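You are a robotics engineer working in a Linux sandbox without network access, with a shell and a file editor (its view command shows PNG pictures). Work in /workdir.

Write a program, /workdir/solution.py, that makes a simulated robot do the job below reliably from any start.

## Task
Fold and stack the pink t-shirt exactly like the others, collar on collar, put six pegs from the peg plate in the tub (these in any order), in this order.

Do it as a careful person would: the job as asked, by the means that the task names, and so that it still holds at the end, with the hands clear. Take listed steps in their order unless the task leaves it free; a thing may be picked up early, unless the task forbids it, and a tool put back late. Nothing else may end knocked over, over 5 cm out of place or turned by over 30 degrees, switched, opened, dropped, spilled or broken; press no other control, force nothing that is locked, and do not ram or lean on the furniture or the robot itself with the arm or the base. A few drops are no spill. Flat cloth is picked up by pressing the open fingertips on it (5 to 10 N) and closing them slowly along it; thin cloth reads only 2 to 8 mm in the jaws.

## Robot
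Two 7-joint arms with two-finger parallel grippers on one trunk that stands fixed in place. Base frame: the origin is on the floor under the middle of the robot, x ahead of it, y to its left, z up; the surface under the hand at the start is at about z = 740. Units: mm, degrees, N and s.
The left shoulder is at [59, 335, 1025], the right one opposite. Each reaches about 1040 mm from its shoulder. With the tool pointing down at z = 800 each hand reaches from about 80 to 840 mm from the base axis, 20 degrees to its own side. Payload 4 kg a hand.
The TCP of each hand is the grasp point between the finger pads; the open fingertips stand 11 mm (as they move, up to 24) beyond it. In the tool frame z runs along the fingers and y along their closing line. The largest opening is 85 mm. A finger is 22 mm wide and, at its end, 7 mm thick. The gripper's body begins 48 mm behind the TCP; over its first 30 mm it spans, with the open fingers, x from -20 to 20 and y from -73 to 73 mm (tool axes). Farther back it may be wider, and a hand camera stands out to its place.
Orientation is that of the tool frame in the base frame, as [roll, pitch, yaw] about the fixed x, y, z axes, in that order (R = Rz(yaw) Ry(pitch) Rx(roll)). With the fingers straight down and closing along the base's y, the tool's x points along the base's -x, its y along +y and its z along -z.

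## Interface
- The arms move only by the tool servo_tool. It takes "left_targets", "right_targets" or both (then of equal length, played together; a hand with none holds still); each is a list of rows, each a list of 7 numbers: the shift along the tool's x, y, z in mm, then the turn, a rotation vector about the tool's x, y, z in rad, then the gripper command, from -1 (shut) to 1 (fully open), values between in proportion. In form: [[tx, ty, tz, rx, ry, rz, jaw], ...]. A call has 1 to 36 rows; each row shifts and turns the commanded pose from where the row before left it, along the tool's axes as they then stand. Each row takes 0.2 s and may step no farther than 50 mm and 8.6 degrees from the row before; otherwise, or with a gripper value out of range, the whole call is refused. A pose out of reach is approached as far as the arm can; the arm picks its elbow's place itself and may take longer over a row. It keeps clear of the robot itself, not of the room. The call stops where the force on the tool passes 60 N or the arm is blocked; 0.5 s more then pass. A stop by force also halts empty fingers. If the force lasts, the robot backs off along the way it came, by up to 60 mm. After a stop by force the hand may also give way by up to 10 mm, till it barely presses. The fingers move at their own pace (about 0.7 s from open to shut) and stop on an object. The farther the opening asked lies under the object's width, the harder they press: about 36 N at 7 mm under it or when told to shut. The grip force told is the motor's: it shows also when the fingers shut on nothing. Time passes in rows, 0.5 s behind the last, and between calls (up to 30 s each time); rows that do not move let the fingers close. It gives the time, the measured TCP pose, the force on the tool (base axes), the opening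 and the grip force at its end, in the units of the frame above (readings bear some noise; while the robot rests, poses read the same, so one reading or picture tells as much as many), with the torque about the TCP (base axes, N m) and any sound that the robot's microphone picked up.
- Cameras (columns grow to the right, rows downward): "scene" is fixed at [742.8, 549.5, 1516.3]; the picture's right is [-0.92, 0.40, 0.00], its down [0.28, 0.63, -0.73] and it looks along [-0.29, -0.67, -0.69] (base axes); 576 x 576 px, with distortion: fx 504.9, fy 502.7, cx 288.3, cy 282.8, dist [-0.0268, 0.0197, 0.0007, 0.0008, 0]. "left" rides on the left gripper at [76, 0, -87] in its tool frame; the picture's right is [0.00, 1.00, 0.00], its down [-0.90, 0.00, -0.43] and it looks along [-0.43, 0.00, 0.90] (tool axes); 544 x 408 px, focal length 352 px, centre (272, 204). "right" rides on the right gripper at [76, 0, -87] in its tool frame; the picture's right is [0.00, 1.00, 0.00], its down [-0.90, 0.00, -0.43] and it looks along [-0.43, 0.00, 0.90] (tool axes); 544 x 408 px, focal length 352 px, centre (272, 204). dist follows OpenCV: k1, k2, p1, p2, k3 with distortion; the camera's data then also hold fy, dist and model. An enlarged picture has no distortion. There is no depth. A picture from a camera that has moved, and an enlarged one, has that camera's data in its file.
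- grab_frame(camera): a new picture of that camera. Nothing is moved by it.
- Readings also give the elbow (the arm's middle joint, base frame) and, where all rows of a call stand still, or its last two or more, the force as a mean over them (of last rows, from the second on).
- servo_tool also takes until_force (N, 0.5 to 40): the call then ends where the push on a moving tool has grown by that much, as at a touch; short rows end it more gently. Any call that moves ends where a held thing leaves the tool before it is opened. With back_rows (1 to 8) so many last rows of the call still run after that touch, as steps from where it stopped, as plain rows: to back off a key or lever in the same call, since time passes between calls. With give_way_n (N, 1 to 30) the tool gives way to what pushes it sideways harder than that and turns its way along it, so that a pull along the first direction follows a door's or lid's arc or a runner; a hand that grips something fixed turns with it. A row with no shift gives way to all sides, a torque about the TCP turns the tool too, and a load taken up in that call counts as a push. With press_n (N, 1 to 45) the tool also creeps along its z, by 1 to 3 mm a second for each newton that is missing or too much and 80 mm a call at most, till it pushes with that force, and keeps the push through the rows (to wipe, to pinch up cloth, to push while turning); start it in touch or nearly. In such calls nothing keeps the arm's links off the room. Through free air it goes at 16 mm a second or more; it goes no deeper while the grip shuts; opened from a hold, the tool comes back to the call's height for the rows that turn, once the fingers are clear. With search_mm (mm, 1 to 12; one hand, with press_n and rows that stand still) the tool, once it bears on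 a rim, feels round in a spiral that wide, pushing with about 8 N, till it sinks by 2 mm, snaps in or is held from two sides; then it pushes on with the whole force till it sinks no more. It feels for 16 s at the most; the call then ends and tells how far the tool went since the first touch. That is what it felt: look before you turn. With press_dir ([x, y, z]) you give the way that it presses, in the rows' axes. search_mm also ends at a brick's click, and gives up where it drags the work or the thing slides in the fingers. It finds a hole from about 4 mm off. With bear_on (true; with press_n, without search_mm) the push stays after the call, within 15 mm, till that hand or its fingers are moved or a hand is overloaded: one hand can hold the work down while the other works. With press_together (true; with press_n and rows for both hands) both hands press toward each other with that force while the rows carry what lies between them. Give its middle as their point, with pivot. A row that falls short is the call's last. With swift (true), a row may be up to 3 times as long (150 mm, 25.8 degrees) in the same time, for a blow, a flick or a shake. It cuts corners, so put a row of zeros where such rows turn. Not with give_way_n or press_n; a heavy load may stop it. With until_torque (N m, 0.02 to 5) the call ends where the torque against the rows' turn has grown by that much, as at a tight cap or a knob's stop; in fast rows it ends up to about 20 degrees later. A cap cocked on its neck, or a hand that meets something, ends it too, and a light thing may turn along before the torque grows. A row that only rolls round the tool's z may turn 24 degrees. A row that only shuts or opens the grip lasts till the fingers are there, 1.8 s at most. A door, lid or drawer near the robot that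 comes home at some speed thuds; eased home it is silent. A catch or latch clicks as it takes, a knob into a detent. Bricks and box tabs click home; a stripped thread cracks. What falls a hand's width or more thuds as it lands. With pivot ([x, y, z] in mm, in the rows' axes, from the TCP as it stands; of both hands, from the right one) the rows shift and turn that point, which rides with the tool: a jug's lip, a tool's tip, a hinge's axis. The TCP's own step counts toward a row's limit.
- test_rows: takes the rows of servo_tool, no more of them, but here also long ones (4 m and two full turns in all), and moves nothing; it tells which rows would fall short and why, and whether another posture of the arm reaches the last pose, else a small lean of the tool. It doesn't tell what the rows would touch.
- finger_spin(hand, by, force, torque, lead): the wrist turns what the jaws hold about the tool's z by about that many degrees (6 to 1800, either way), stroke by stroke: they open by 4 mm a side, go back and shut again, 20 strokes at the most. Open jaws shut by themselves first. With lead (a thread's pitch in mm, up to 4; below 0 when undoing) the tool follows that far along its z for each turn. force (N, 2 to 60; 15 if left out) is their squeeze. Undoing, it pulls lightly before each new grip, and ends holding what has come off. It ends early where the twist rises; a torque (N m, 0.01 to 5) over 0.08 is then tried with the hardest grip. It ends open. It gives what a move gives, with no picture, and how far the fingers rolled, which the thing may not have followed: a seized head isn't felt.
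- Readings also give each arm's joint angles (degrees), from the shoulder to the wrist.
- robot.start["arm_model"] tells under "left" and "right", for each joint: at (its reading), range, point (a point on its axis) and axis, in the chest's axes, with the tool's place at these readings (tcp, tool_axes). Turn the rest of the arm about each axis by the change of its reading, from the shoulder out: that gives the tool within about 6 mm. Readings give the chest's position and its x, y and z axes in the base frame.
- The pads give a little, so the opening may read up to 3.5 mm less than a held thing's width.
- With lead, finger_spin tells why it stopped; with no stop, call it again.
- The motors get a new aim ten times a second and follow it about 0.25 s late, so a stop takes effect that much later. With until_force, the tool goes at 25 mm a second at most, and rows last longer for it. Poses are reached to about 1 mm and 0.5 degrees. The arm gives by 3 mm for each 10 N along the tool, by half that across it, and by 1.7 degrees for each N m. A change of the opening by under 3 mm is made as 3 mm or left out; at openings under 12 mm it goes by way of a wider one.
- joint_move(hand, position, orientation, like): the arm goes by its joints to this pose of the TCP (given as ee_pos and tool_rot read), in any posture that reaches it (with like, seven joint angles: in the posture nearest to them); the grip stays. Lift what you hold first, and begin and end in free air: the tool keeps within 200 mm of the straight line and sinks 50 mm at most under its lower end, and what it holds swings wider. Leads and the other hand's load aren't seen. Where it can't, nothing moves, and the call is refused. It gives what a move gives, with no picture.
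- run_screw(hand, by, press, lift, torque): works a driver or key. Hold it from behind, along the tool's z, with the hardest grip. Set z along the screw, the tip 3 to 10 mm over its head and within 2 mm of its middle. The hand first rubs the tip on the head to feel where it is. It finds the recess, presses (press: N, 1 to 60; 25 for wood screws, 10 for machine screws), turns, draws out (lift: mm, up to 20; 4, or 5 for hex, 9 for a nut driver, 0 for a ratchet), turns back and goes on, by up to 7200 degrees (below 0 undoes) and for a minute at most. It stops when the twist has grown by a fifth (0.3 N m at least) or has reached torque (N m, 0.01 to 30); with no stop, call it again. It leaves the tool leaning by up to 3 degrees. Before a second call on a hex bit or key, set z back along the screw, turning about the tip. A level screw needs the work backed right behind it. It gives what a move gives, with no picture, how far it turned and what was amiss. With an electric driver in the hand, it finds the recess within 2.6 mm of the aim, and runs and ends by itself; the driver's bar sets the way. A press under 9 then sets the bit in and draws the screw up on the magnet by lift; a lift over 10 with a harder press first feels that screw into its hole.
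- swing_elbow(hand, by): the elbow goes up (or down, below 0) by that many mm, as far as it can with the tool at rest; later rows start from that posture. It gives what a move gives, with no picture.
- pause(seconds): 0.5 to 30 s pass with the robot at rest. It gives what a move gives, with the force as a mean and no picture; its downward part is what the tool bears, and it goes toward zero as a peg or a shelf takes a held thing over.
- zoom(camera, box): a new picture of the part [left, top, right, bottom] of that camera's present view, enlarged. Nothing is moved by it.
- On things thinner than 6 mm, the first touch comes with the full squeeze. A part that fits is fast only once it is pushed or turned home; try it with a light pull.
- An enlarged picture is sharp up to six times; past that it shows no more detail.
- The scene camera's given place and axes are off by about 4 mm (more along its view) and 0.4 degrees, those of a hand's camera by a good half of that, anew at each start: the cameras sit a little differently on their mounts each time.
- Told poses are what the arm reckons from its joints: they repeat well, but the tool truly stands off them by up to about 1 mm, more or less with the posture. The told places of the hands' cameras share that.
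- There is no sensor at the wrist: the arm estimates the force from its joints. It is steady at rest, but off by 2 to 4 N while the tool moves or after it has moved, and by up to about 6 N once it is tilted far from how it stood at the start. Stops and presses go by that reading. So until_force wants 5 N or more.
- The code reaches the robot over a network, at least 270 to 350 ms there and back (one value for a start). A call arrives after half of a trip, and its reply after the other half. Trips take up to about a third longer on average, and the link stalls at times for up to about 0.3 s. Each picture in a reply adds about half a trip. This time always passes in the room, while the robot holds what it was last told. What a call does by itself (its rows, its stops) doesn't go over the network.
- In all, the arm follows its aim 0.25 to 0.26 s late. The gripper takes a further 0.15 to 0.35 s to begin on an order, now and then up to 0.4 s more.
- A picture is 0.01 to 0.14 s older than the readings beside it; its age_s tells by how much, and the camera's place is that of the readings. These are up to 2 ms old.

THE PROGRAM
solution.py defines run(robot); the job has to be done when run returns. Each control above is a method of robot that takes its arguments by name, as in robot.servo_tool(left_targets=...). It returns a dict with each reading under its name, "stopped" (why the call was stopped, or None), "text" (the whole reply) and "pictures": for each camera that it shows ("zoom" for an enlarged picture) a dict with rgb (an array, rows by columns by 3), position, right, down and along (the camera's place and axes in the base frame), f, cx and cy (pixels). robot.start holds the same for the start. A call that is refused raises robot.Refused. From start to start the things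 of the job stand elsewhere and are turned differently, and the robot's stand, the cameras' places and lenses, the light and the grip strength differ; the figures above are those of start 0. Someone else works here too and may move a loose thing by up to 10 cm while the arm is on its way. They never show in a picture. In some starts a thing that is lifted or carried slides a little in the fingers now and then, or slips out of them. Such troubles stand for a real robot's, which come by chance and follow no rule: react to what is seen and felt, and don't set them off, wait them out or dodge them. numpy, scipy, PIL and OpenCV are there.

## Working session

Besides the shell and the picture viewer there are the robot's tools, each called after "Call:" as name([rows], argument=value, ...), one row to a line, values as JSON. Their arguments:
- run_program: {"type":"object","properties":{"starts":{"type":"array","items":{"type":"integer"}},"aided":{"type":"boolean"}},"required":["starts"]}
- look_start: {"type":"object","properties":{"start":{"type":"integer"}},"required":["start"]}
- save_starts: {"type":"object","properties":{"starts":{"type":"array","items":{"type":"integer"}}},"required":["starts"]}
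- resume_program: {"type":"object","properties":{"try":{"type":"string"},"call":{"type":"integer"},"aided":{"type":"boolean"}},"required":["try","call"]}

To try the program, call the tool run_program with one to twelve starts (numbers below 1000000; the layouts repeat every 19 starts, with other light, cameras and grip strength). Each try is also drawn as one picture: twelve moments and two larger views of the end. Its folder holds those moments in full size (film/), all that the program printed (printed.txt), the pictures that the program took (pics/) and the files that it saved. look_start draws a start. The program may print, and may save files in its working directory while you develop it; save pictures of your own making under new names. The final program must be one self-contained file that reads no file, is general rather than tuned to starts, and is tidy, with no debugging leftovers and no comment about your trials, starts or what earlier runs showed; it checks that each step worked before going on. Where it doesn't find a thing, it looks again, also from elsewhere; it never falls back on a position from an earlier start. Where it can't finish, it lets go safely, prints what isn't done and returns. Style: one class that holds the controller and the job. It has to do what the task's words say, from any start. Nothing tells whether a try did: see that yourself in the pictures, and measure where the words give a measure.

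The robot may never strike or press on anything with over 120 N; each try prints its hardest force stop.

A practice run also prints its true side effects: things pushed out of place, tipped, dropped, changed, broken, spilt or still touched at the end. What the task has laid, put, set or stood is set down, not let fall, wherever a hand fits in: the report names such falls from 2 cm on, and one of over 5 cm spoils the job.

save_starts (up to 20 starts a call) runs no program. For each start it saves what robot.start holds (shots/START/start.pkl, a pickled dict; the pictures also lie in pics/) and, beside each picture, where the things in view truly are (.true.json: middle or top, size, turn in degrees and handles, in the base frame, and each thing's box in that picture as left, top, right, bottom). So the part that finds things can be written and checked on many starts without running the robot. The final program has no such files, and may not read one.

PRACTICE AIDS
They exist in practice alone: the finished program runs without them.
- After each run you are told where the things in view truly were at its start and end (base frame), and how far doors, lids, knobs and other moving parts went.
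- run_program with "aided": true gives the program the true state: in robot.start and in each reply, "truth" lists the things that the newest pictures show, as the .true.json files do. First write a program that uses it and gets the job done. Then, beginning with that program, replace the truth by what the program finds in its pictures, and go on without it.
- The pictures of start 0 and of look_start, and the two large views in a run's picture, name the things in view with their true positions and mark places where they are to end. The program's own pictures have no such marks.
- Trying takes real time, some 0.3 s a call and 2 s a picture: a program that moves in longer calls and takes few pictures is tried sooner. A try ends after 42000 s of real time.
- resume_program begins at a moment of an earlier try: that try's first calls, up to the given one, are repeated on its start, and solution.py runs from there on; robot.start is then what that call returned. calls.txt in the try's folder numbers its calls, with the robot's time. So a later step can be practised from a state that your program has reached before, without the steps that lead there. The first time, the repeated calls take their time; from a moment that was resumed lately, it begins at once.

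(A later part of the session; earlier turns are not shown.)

View /workdir/tmp/v.png

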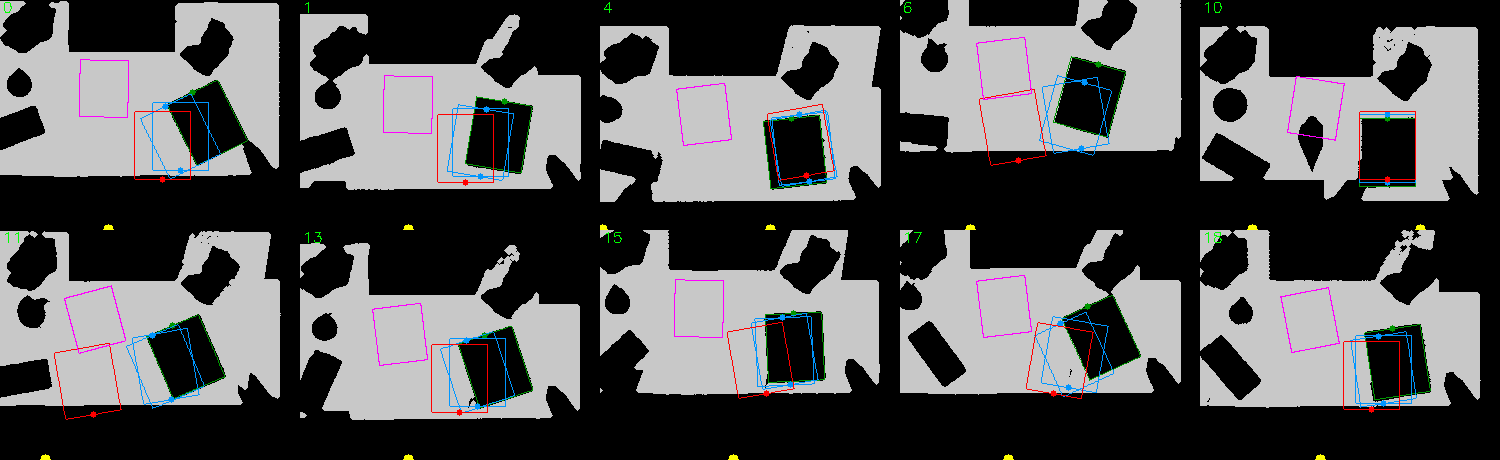

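```bash
cd /workdir; cat build.sh; wc -l src/*.py job.py; cat src/a_head.py src/b_see.py
```

```text
cat src/a_head.py src/b_see.py src/c_arm.py src/d_job.py src/e_pegs.py > job.py
   136 src/a_head.py
   116 src/b_see.py
   260 src/c_arm.py
   481 src/d_job.py
   110 src/e_pegs.py
  1103 job.py
  2206 total
"""Folds the pink t-shirt, stacks it on the pile of folded shirts, then puts the six pegs in the tub.

The shirt is drawn out of its heap, spread by its sleeves, turned over by its hem so that it lies
flat on its front, folded in from both sides, folded in half, and laid on the pile collar up.
Lengths are in mm and angles in degrees, in the robot's base frame.
"""
import re
from itertools import product

import cv2
import numpy as np
from scipy import ndimage
from scipy.optimize import least_squares
from scipy.spatial import cKDTree
from scipy.spatial.transform import Rotation

HANDS = ("left", "right")
SIDE = {"left": 1, "right": -1}
SHOULDER = {"left": np.array([59.0, 335.0, 1025.0]), "right": np.array([59.0, -335.0, 1025.0])}
UPPER_ARM, FOREARM, WRIST_TO_TCP, TCP_TO_TIP = 421.0, 314.0, 310.0, 24.2

TABLE = 740.0
HEAP_TOP = TABLE + 111
PILE_TOP, PILE_WIDTH, PILE_LENGTH = TABLE + 46, 189.0, 229.0
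TRAY_HALF = np.array([112.5, 135.0])
TUB_FLOOR, TUB_RIM, TUB_RADIUS = TABLE + 4, TABLE + 75, 58.0
PEGS, PEG_FOOT, PEG_HEIGHT = 6, TABLE + 4, 16.0

# Half the outline of the flat shirt: u across from its middle, v down from the collar.
HALF_SHIRT = np.array([(0, 13), (51, 0), (62, 13), (135, 44), (247, 114), (198, 195), (162, 185), (162, 437), (0, 437)], float)
SHIRT_LENGTH, SHIRT_WIDTH, SLEEVE_TIP = 437.0, 324.0, (240.0, 110.0)
CREASE = 86.0  # how far from the shirt's middle its sides are folded in
HEM_SLACK = 10.0
HEM_STOP = 74.0  # how far short of the collar's edge the hands lay the hem
HEM_COMB = 0
STACK_END = 30

# Ways of two hands that lay hanging cloth: v, height, and how far the fingers lean toward the cloth.
SLEEVE_LAY = [(110, 420, 30), (45, 385, 45), (85, 305, 45), (240, 135, 25), (385, 40, 0), (415, 14, 0)]
HEM_LAY = [(-15, 470, 30), (-15, 428, 45), (15, 408, 45), (28, 355, 45), (196, 156, 25), (378, 36, 0), (416, 8, 0)]
STACK_LAY = [(245, 190, 0), (190, 172, 0), (100, 105, 17), (40, 52, 31), (0, 14, 35)]

EMPTY = 1.2  # jaws that read less than this hold nothing
MAP_ORIGIN, MAP_CELL, MAP_SHAPE = np.array([60.0, -1500.0]), 4.0, (290, 750)


class Mishap(Exception):
    """A step did not come out as it should."""


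class Miss(Mishap):
    """A grip failed before anything was moved, so the step can simply be tried again."""


# ---------------------------------------------------------------- plane geometry

def unit(degrees):
    return np.stack([np.cos(np.radians(degrees)), np.sin(np.radians(degrees))], -1)


def bearing(vector):
    return float(np.degrees(np.arctan2(vector[1], vector[0])))


def wrap(degrees, period=360.0):
    return (degrees + period / 2) % period - period / 2


def norm(vectors):
    return np.linalg.norm(vectors, axis=-1)


def place(frame, points):
    """A frame is (x, y, bearing of v); its points are (u, v), with u a quarter turn clockwise from v."""
    points = np.asarray(points, float)
    return frame[..., :2] + points[..., :1] * unit(frame[..., 2] - 90) + points[..., 1:] * unit(frame[..., 2])


def local(frame, points):
    return (np.asarray(points, float) - frame[:2]) @ unit(frame[2] - np.array([90, 0])).T


def heading(frame, way):
    return bearing(place(frame, way) - frame[:2])


def resample(ring, step):
    ring = np.vstack([ring, ring[:1]])
    way = np.r_[0, np.cumsum(norm(np.diff(ring, axis=0)))]
    at = np.arange(0, way[-1], step)
    return np.c_[np.interp(at, way, ring[:, 0]), np.interp(at, way, ring[:, 1])]


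def area(ring):
    return cv2.contourArea(ring.astype(np.float32))


def middle(ring):
    moments = cv2.moments(ring.astype(np.float32))
    return np.array([moments["m10"], moments["m01"]]) / moments["m00"]


def box(ring):
    """The smallest rectangle round a ring: middle, width, length and bearing of the length."""
    centre, (a, b), angle = cv2.minAreaRect(ring.astype(np.float32))
    return np.array(centre), min(a, b), max(a, b), angle if a > b else angle + 90


def corner(ring, way, among=None):
    """The ring's farthest point along `way`, and the unit vector from there into the ring."""
    tip = (ring if among is None else ring[among])[np.argmax((ring if among is None else ring[among]) @ way)]
    inward = ring[norm(ring - tip) < 35].mean(0) - tip
    return tip, inward / max(norm(inward), 1e-6)


def register(model, ring, frame):
    """Moves the frame till its model points lie on the ring. Also gives each point's distance from it."""
    tree = cKDTree(ring)
    for scale in (15.0, 3.0):
        fit = least_squares(lambda d: tree.query(place(frame + d - 100, model))[0], np.full(3, 100.0),
                            loss="cauchy", f_scale=scale, diff_step=0.004, x_scale=[1, 1, 0.3], max_nfev=25)
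        frame = frame + fit.x - 100
    return frame, tree.query(place(frame, model))[0]


SHIRT = resample(np.vstack([HALF_SHIRT, HALF_SHIRT[::-1] * [-1, 1]]), 8.0)
TRAY = resample(np.array([(-1, -1), (1, -1), (1, 1), (-1, 1)]) * TRAY_HALF, 6.0)


def fit_shirt(ring):
    tree = cKDTree(ring)
    frames = [np.r_[middle(ring) - middle(SHIRT)[1] * unit(turn), turn] for turn in range(0, 360, 10)]
    frames.sort(key=lambda frame: np.minimum(tree.query(place(frame, SHIRT))[0], 40).mean())
    return min((register(SHIRT, ring, frame) for frame in frames[:2]), key=lambda fit: np.minimum(fit[1], 40).mean())


# ---------------------------------------------------------------- pictures

def ground(picture, pixels, z):
    """Where the rays through these pixels (column, row) meet the level z."""
    flat = (np.asarray(pixels, float) + 0.5 - [picture["cx"], picture["cy"]]) / picture["f"]
    rays = flat[:, :1] * picture["right"] + flat[:, 1:] * picture["down"] + picture["along"]
    eye = np.asarray(picture["position"], float)
    return eye[:2] + rays[:, :2] * ((z - eye[2]) / np.minimum(rays[:, 2], -0.05))[:, None]


def sample(picture, layer, points, z):
    """The values of a per-pixel layer at a grid of places (x, y) on the level z; 0 outside the picture."""
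    rays = np.dstack([points, np.full(points.shape[:2], z)]) - picture["position"]
    scale = picture["f"] / np.maximum(rays @ picture["along"], 1e-3)
    columns = np.clip(rays @ picture["right"] * scale + picture["cx"] - 0.5, -9, 9999).astype(np.float32)
    rows = np.clip(rays @ picture["down"] * scale + picture["cy"] - 0.5, -9, 9999).astype(np.float32)
    return cv2.remap(layer.astype(np.float32), columns, rows, cv2.INTER_LINEAR)


def colours(picture):
    """Masks of the colours that matter, with the camera's cast judged from the blue table."""
    rgb = cv2.GaussianBlur(picture["rgb"].astype(np.float32), (0, 0), 0.7)
    red, green, blue = np.moveaxis(np.log(rgb + 4), -1, 0)
    warm, purple = red - blue, red + blue - 2 * green
    if (warm < -0.25).mean() > 0.05:
        purple = purple - np.clip(np.median(purple[warm < -0.25]), -0.12, 0.06)
    lit = rgb.max(-1) > 45
    masks = {
        "table": (warm < -0.15) & (np.abs(purple) < 0.085),
        "pink": (purple > 0.28) & (red - green < 0.95) & (red - green > 0.16) & (blue - green > -0.12),
        "cyan": (warm < -0.06) & (purple < -0.075) & lit,
        "brown": (warm > 0.3) & (purple < 0.28),
        "yellow": (warm > 0.2) & (purple < -0.05 - 0.3 * warm) & lit,
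        "white": (warm > -0.13) & (warm < 0.33) & (np.abs(purple) < 0.13) & (rgb.max(-1) > 70),
    }
    return {name: mask if name == "yellow" else ndimage.binary_opening(mask) for name, mask in masks.items()}


def outlines(picture, mask, z):
    """The blobs of a mask as (outline on the level z, whether it is wholly in the picture), largest first."""
    found = []
    for pixels in cv2.findContours(mask.astype(np.uint8), cv2.RETR_EXTERNAL, cv2.CHAIN_APPROX_NONE)[0]:
        if cv2.contourArea(pixels) >= 40:
            pixels = pixels[:, 0]
            whole = pixels.min() > 2 and (pixels.max(0) < np.array(mask.shape[::-1]) - 3).all()
            smooth = ndimage.gaussian_filter1d(pixels.astype(float), 1.2, axis=0, mode="wrap")
            found.append((resample(ground(picture, smooth, z), 1.0), bool(whole)))
    return sorted(found, key=lambda blob: -area(blob[0]))


def find_pink(picture, z):
    blobs = outlines(picture, colours(picture)["pink"], z)
    return blobs[0] if blobs and area(blobs[0][0]) > 6000 else (None, False)


def find_pile(picture):
    """The frame of the top shirt (its middle, with v toward the collar), and whether all of it is in view."""
    cyan = colours(picture)["cyan"]
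    for ring, whole in outlines(picture, cyan, PILE_TOP - 5):
        centre, width, length, along = box(ring)
        if area(ring) < 9000 or length > 1.25 * PILE_LENGTH:
            continue
        grid = np.stack(np.meshgrid(np.arange(-60, 61, 2.0), np.arange(25, 96, 2.0)), -1)
        shade = cv2.GaussianBlur(np.log(picture["rgb"][..., 1] + 4.0), (0, 0), 1.0)
        creases = []
        for end in (grid, -grid):
            points = place(np.r_[centre, along], end)
            inside = ndimage.binary_erosion(sample(picture, cyan, points, PILE_TOP) > 0.5, iterations=6, border_value=1)
            lines = np.abs(ndimage.gaussian_laplace(sample(picture, shade, points, PILE_TOP), 2.0))
            creases.append((lines * inside).sum() / (inside.sum() + 1))
        frame = np.r_[centre, wrap(along + (180 if creases[1] > creases[0] else 0))]
        return frame, whole and area(ring) > 0.75 * PILE_WIDTH * PILE_LENGTH
    return None, False


def find_tray(picture, guess):
    """The frame of the tray under a shirt that has the frame `guess`. Its collar end shows best."""
    masks = colours(picture)
    laden = ndimage.binary_closing(masks["brown"] | masks["cyan"] | masks["yellow"] | masks["pink"], iterations=2)
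    for ring, _ in outlines(picture, laden, TABLE + 10):
        if cv2.pointPolygonTest(ring.astype(np.float32), tuple(guess[:2]), False) > 0:
            frame, misfit = register(TRAY[TRAY[:, 1] > 0], ring, register(TRAY, ring, guess)[0])
            if np.median(misfit) < 3:
                return frame
    return None


def find_tub(picture):
    """The middle of the tub's rim: a circle that is white just inside and not just outside."""
    steps = np.arange(-600, 601, 2.0)
    grid = np.stack(np.meshgrid(steps, steps, indexing="ij"), -1) + np.asarray(picture["position"][:2])
    white = sample(picture, colours(picture)["white"], grid, TUB_RIM)
    radii = 2 * np.hypot(*np.mgrid[-36:37, -36:37]) - TUB_RADIUS
    inner, outer = (radii > -7) & (radii < 0), (radii > 1) & (radii < 8)
    score = cv2.filter2D(white, -1, (inner / inner.sum() - outer / outer.sum()).astype(np.float32))
    best = np.unravel_index(np.argmax(score), score.shape)
    if score[best] < 0.53:
        return None
    return grid[(score > 0.9 * score[best]) & (norm(grid - grid[best]) < 12)].mean(0)


def find_pegs(picture):
    """Yellow things of a peg's size, each as a frame with v along it."""
    pegs = []
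    for ring, whole in outlines(picture, colours(picture)["yellow"], PEG_FOOT + 0.6 * PEG_HEIGHT):
        hull = resample(cv2.convexHull(ring.astype(np.float32))[:, 0].astype(float), 1.0)
        if not whole or len(hull) < 130:
            continue
        moments = cv2.moments(hull.astype(np.float32))
        frame = np.r_[middle(hull), bearing((moments["mu20"] - moments["mu02"], 2 * moments["mu11"])) / 2]
        u, v = local(frame, hull).T
        if 62 < np.ptp(v) < 92 and 11 < np.ptp(u) < 38:
            pegs.append(np.r_[place(frame, (0, (v.min() + v.max()) / 2)), frame[2]])
    return pegs
```

```bash
cd /workdir; cat src/c_arm.py
```

```text
# ---------------------------------------------------------------- poses
# A pose is (x, y, z of the TCP, azimuth of the tool's x, lean x, lean y, opening). The lean tells by how
# many degrees, and to which side, the fingers point away from straight down.

def tool_axes(poses):
    c, s = np.cos(np.radians(poses[..., 3])), np.sin(np.radians(poses[..., 3]))
    zero = np.zeros_like(c)
    upright = np.stack([c, s, zero, s, -c, zero, zero, zero, zero - 1], -1).reshape(*c.shape, 3, 3)
    return Rotation.from_rotvec(np.stack([poses[..., 5], -poses[..., 4], zero], -1), degrees=True).as_matrix() @ upright


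def poses_at(points, az, leans, opening, offsets):
    """The poses that put the tool's points `offsets` at `points`, one for each lean."""
    poses = np.zeros((len(leans), 7))
    poses[:, 3], poses[:, 4:6], poses[:, 6] = az, leans, opening
    poses[:, :3] = points - (tool_axes(poses) @ np.asarray(offsets, float)[..., None])[..., 0]
    return poses


def strain(hand, poses):
    """How far (mm or degrees) poses lie outside the arm's comfortable range; 0 inside."""
    fingers = tool_axes(poses)[..., 2]
    arm = poses[..., :3] - WRIST_TO_TCP * fingers - SHOULDER[hand]
    span = np.clip(norm(arm), 275, 712)[..., None]
    line = arm / norm(arm)[..., None]
    up = [0, 0, 1] - line[..., 2:] * line
    along = (span ** 2 + FOREARM ** 2 - UPPER_ARM ** 2) / (2 * span)
    forearm = (along * line - np.sqrt(FOREARM ** 2 - along ** 2) * up / (norm(up)[..., None] + 1e-9)) / FOREARM
    bend = np.degrees(np.arccos(np.clip((forearm * fingers).sum(-1), -1, 1)))
    return np.abs(norm(arm) - span[..., 0]) + np.maximum(bend - 106, 0) + np.maximum(110 - arm[..., 0], 0)


def outward(hand, point):
    return bearing(np.asarray(point[:2]) - SHOULDER[hand][:2])


def finger_length(opening):
    """How far the fingertips stand beyond the TCP."""
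    return TCP_TO_TIP - 57.15 * (1 - np.sqrt(1 - (opening / 114.3 - 0.103) ** 2))


def shifted(pose, by=(0, 0, 0), opening=None):
    return np.r_[pose[:3] + by, pose[3:6], pose[6] if opening is None else opening]


def servo_rows(path):
    rows = []
    for a, b in zip(path, path[1:]):
        axes = tool_axes(a)
        turn = Rotation.from_matrix(axes.T @ tool_axes(b)).as_rotvec()
        rows.append(np.r_[axes.T @ (b[:3] - a[:3]), turn, np.clip(b[6] / 42.5 - 1, -1, 1)].tolist())
    return rows


def clearance(free):
    """For each cell of a map, how far it lies inside the free part (below 0: outside)."""
    return MAP_CELL * (ndimage.distance_transform_edt(free) - ndimage.distance_transform_edt(~free))


LEANS = np.stack(np.meshgrid(np.arange(-100, 101, 4.0), np.arange(-100, 101, 4.0)), -1).reshape(-1, 2)


class Job:
    """Controls the two arms and does the job."""

    def __init__(self, robot):
        self.robot = robot
        self.now = robot.start
        self.aim = {}
        for hand in HANDS:
            roll = self.now[hand + "_joint angles"][6]
            self.aim[hand] = self.measured(hand, outward(hand, self.now[hand + "_ee_pos"]) - SIDE[hand] * roll)
        self.holding = set()
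        self.margin = 20
        self.cells = MAP_ORIGIN + MAP_CELL * np.stack(np.mgrid[:MAP_SHAPE[0], :MAP_SHAPE[1]], -1)
        self.bare = np.zeros(MAP_SHAPE, bool)
        self.low = np.zeros(MAP_SHAPE, bool)
        self.views = []
        self.plan = self.pile = self.tray = self.frame = self.ring = None

    @staticmethod
    def retry(step, look):
        """Does a step; after a miss, looks and tries again."""
        for _ in range(2):
            try:
                return step()
            except Miss:
                look()
        return step()

    # ------------------------------------------------------------ moving

    def measured(self, hand, near_az):
        axes = Rotation.from_euler("xyz", self.now[hand + "_tool_rot"], degrees=True).as_matrix()
        fingers = axes[:, 2]
        lean = unit(bearing(fingers)) * bearing((-fingers[2], norm(fingers[:2])))
        upright = Rotation.from_rotvec([-lean[1], lean[0], 0.0], degrees=True).as_matrix() @ axes
        az = near_az + wrap(bearing(upright[:, 0]) - near_az)
        return np.r_[self.now[hand + "_ee_pos"], az, lean, self.now[hand + "_opening"]]

    def tip(self, hand):
        return self.aim[hand][:3] + TCP_TO_TIP * tool_axes(self.aim[hand])[:, 2]

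    def pose(self, hand, point, az=None, opening=None, lean=(0, 0), offset=(0, 0, TCP_TO_TIP), rather=None):
        """The pose with the fingertips at a point, as near to the wished lean as the arm allows.

        `rather` is the bearing along which the lean had best give way."""
        az = self.aim[hand][3] if az is None else az
        opening = self.aim[hand][6] if opening is None else opening
        options = poses_at(point, az, LEANS + lean, opening, offset)
        cost = 20 * strain(hand, options) + norm(LEANS) + 1e3 * (norm(LEANS + lean) > 105)
        if rather is not None:
            cost += 3 * np.abs(LEANS @ unit(rather + 90))
        return options[np.argmin(cost)]

    def raised(self, hand, pose, height):
        """A pose that much higher, leaning more if the arm needs it."""
        return self.pose(hand, pose[:3] + (0, 0, height), pose[3], pose[6], pose[4:6], (0, 0, 0))

    def best_hand(self, *points):
        """The hand that reaches all the points with the least lean."""
        def effort(hand):
            return max(norm(self.pose(hand, point)[4:6]) + 0.01 * norm(point - SHOULDER[hand]) for point in map(np.array, points))
        return min(HANDS, key=effort)

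    def move(self, routes, step=48.0, resumes=8, **options):
        """Takes the hands through their waypoints together; a waypoint is a pose or (pose, step).

        Returns False if the touch asked for in the options ended the move."""
        routes = {hand: route if isinstance(route, list) else [route] for hand, route in routes.items()}
        paths = {hand: [self.aim[hand]] for hand in routes}
        for k in range(max(map(len, routes.values()))):
            goals, count = {}, 1
            for hand, route in routes.items():
                goal = route[min(k, len(route) - 1)]
                goals[hand], pace = goal if isinstance(goal, tuple) else (goal, step)
                change = goals[hand] - paths[hand][-1]
                turn = abs(change[3]) + norm(change[4:6])
                count = max(count, norm(change[:3]) / pace, turn / 8)
            for hand, goal in goals.items():
                part = np.linspace(paths[hand][-1], goal, int(np.ceil(count - 1e-6)) + 1)[1:]
                part[:, 6] = goal[6]
                paths[hand].extend(part)
        count = len(paths[next(iter(paths))]) - 1
        for first in range(0, count, 36):
            parts = {hand: np.array(path[first:first + 37]) for hand, path in paths.items()}
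            rows = {hand + "_targets": servo_rows(part) for hand, part in parts.items()}
            self.now = self.robot.servo_tool(**rows, **options)
            stopped = self.now["stopped"] or ""
            cut = re.search(r"row (\d+)", stopped + "".join(str(text) for key, text in self.now.items() if "out of reach" in key))
            done = min(first + (int(cut[1]) if cut else 36), count)
            for hand, path in paths.items():
                self.aim[hand] = path[done].copy()
                if stopped or cut:
                    self.aim[hand][:6] = self.measured(hand, path[done][3])[:6]
            if any(self.now[hand + "_opening"] < EMPTY for hand in self.holding):
                raise Mishap("it slipped out of the fingers")
            if not (stopped or cut):
                continue
            unloaded = max(norm(self.now[hand + "_contact_force"]) for hand in paths) < 8
            if stopped and "held thing" not in stopped and not (unloaded and "blocked;" in stopped):
                if "until_force" in options:
                    return False
                raise Mishap("the arm met something")
            if not resumes or not stopped and any(norm(self.aim[hand][:3] - path[done][:3]) > 30 for hand, path in paths.items()):
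                raise Mishap("a place was out of reach")
            return self.move({hand: path[done + (not stopped):] for hand, path in paths.items()}, step, resumes - 1, **options)
        return True

    def swing(self, hand, pose):
        """Goes to a pose by the joints, into the posture with the elbow up and the wrist unwound."""
        axes = tool_axes(pose)
        out = outward(hand, pose[:3] - WRIST_TO_TCP * axes[:, 2])
        like = [-SIDE[hand] * out, 15, 0, 80, 0, 80, float(np.clip(-SIDE[hand] * (pose[3] - out), -170, 170))]
        try:
            self.now = self.robot.joint_move(hand=hand, position=pose[:3].tolist(), like=like,
                                             orientation=Rotation.from_matrix(axes).as_euler("xyz", degrees=True).tolist())
            self.aim[hand][:6] = self.measured(hand, pose[3])[:6] if self.now["stopped"] else pose[:6]
        except self.robot.Refused:
            self.move({hand: pose})

    def straighten(self, hand, limit=55):
        """The elbow sinks to one side over many moves, which uses up the joints' range."""
        joints = self.now[hand + "_joint angles"]
        if max(abs(joints[2]), abs(joints[4])) > limit:
            self.swing(hand, self.aim[hand].copy())

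    def parked(self, hand, clear_of):
        """A pose high up on the hand's own side, well away from a place."""
        y = SIDE[hand] * max(260, SIDE[hand] * clear_of[1] + 500)
        return self.pose(hand, (440, y, 1130), 0, 85, (20, 0))

    def alone(self, hand, pose, place_of_work):
        """Takes one empty hand to a pose and the other out of its way."""
        other = HANDS[hand == "left"]
        goals = {hand: pose, other: self.parked(other, place_of_work)}
        self.move({each: self.raised(each, self.aim[each], np.clip(920 - self.aim[each][2], 0, 200)) for each in HANDS})
        try:
            self.move(goals)
        except Mishap:
            for each in (other, hand):
                self.swing(each, goals[each])
                self.aim[each][6] = goals[each][6]

    # ------------------------------------------------------------ looking

    def picture(self, hand):
        return self.robot.grab_frame(camera=hand)["pictures"][hand]

    def view(self, hand, point, distance, opening=85):
        """Looks down on a point, which comes to lie a little above the open fingers in the picture."""
        sight = np.array([76.0, 0.0, -87.0]) + distance * np.array([-0.35, 0.0, 0.937])
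        self.alone(hand, self.pose(hand, point, 0, opening, (25, 0), sight), point)
        for each in HANDS:
            self.straighten(each)
        return self.picture(hand)

    def chart(self, picture):
        """Enters in the map where a picture shows bare table, and where nothing but flat wooden things."""
        masks = colours(picture)
        self.views.append(picture)
        self.bare |= sample(picture, masks["table"], self.cells, TABLE) > 0.5
        self.low |= sample(picture, masks["table"] | masks["brown"], self.cells, TABLE) > 0.5
        labels, _ = ndimage.label(ndimage.binary_opening(self.bare, iterations=2))
        if labels.any():
            self.table = labels == 1 + np.argmax(np.bincount(labels.ravel())[1:])
        self.front, self.wall = np.percentile(self.cells[self.table][:, 0], 2), self.cells[self.table][:, 1].min()
        before = self.cells[..., 0] < self.front + 12
        self.room = clearance(self.table)
        self.tip_room = clearance(self.table | before)
        self.hand_room = clearance(ndimage.binary_closing(self.low, iterations=2) | before)

    @staticmethod
    def lookup(layer, points):
        cells = np.clip(np.rint((points[..., :2] - MAP_ORIGIN) / MAP_CELL).astype(int), 0, np.array(MAP_SHAPE) - 1)
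        return layer[cells[..., 0], cells[..., 1]]

    def sweep(self):
        """Pictures from high up all along the table, keeping well inside the part of it seen so far."""
        for hand, way in (("right", -1), ("left", 1)):
            y = 250.0 * way
            for _ in range(4):
                self.alone(hand, self.pose(hand, (490, y, 1290), 0, 85, (37, 0)), (490, y))
                picture = self.picture(hand)
                self.chart(picture)
                yield picture
                farther = min(way * y + 300, (way * self.cells[self.table][:, 1]).max() - 280, 760)
                if farther < way * y + 80:
                    break
                y = way * farther

    def search(self, find, what):
        """What `find` makes of the first picture that shows the thing."""
        for pictures in (self.views[::-1], self.sweep()):
            for picture in pictures:
                found = find(picture)
                if found is not None:
                    return found
        raise Mishap(f"{what} was not found")
```

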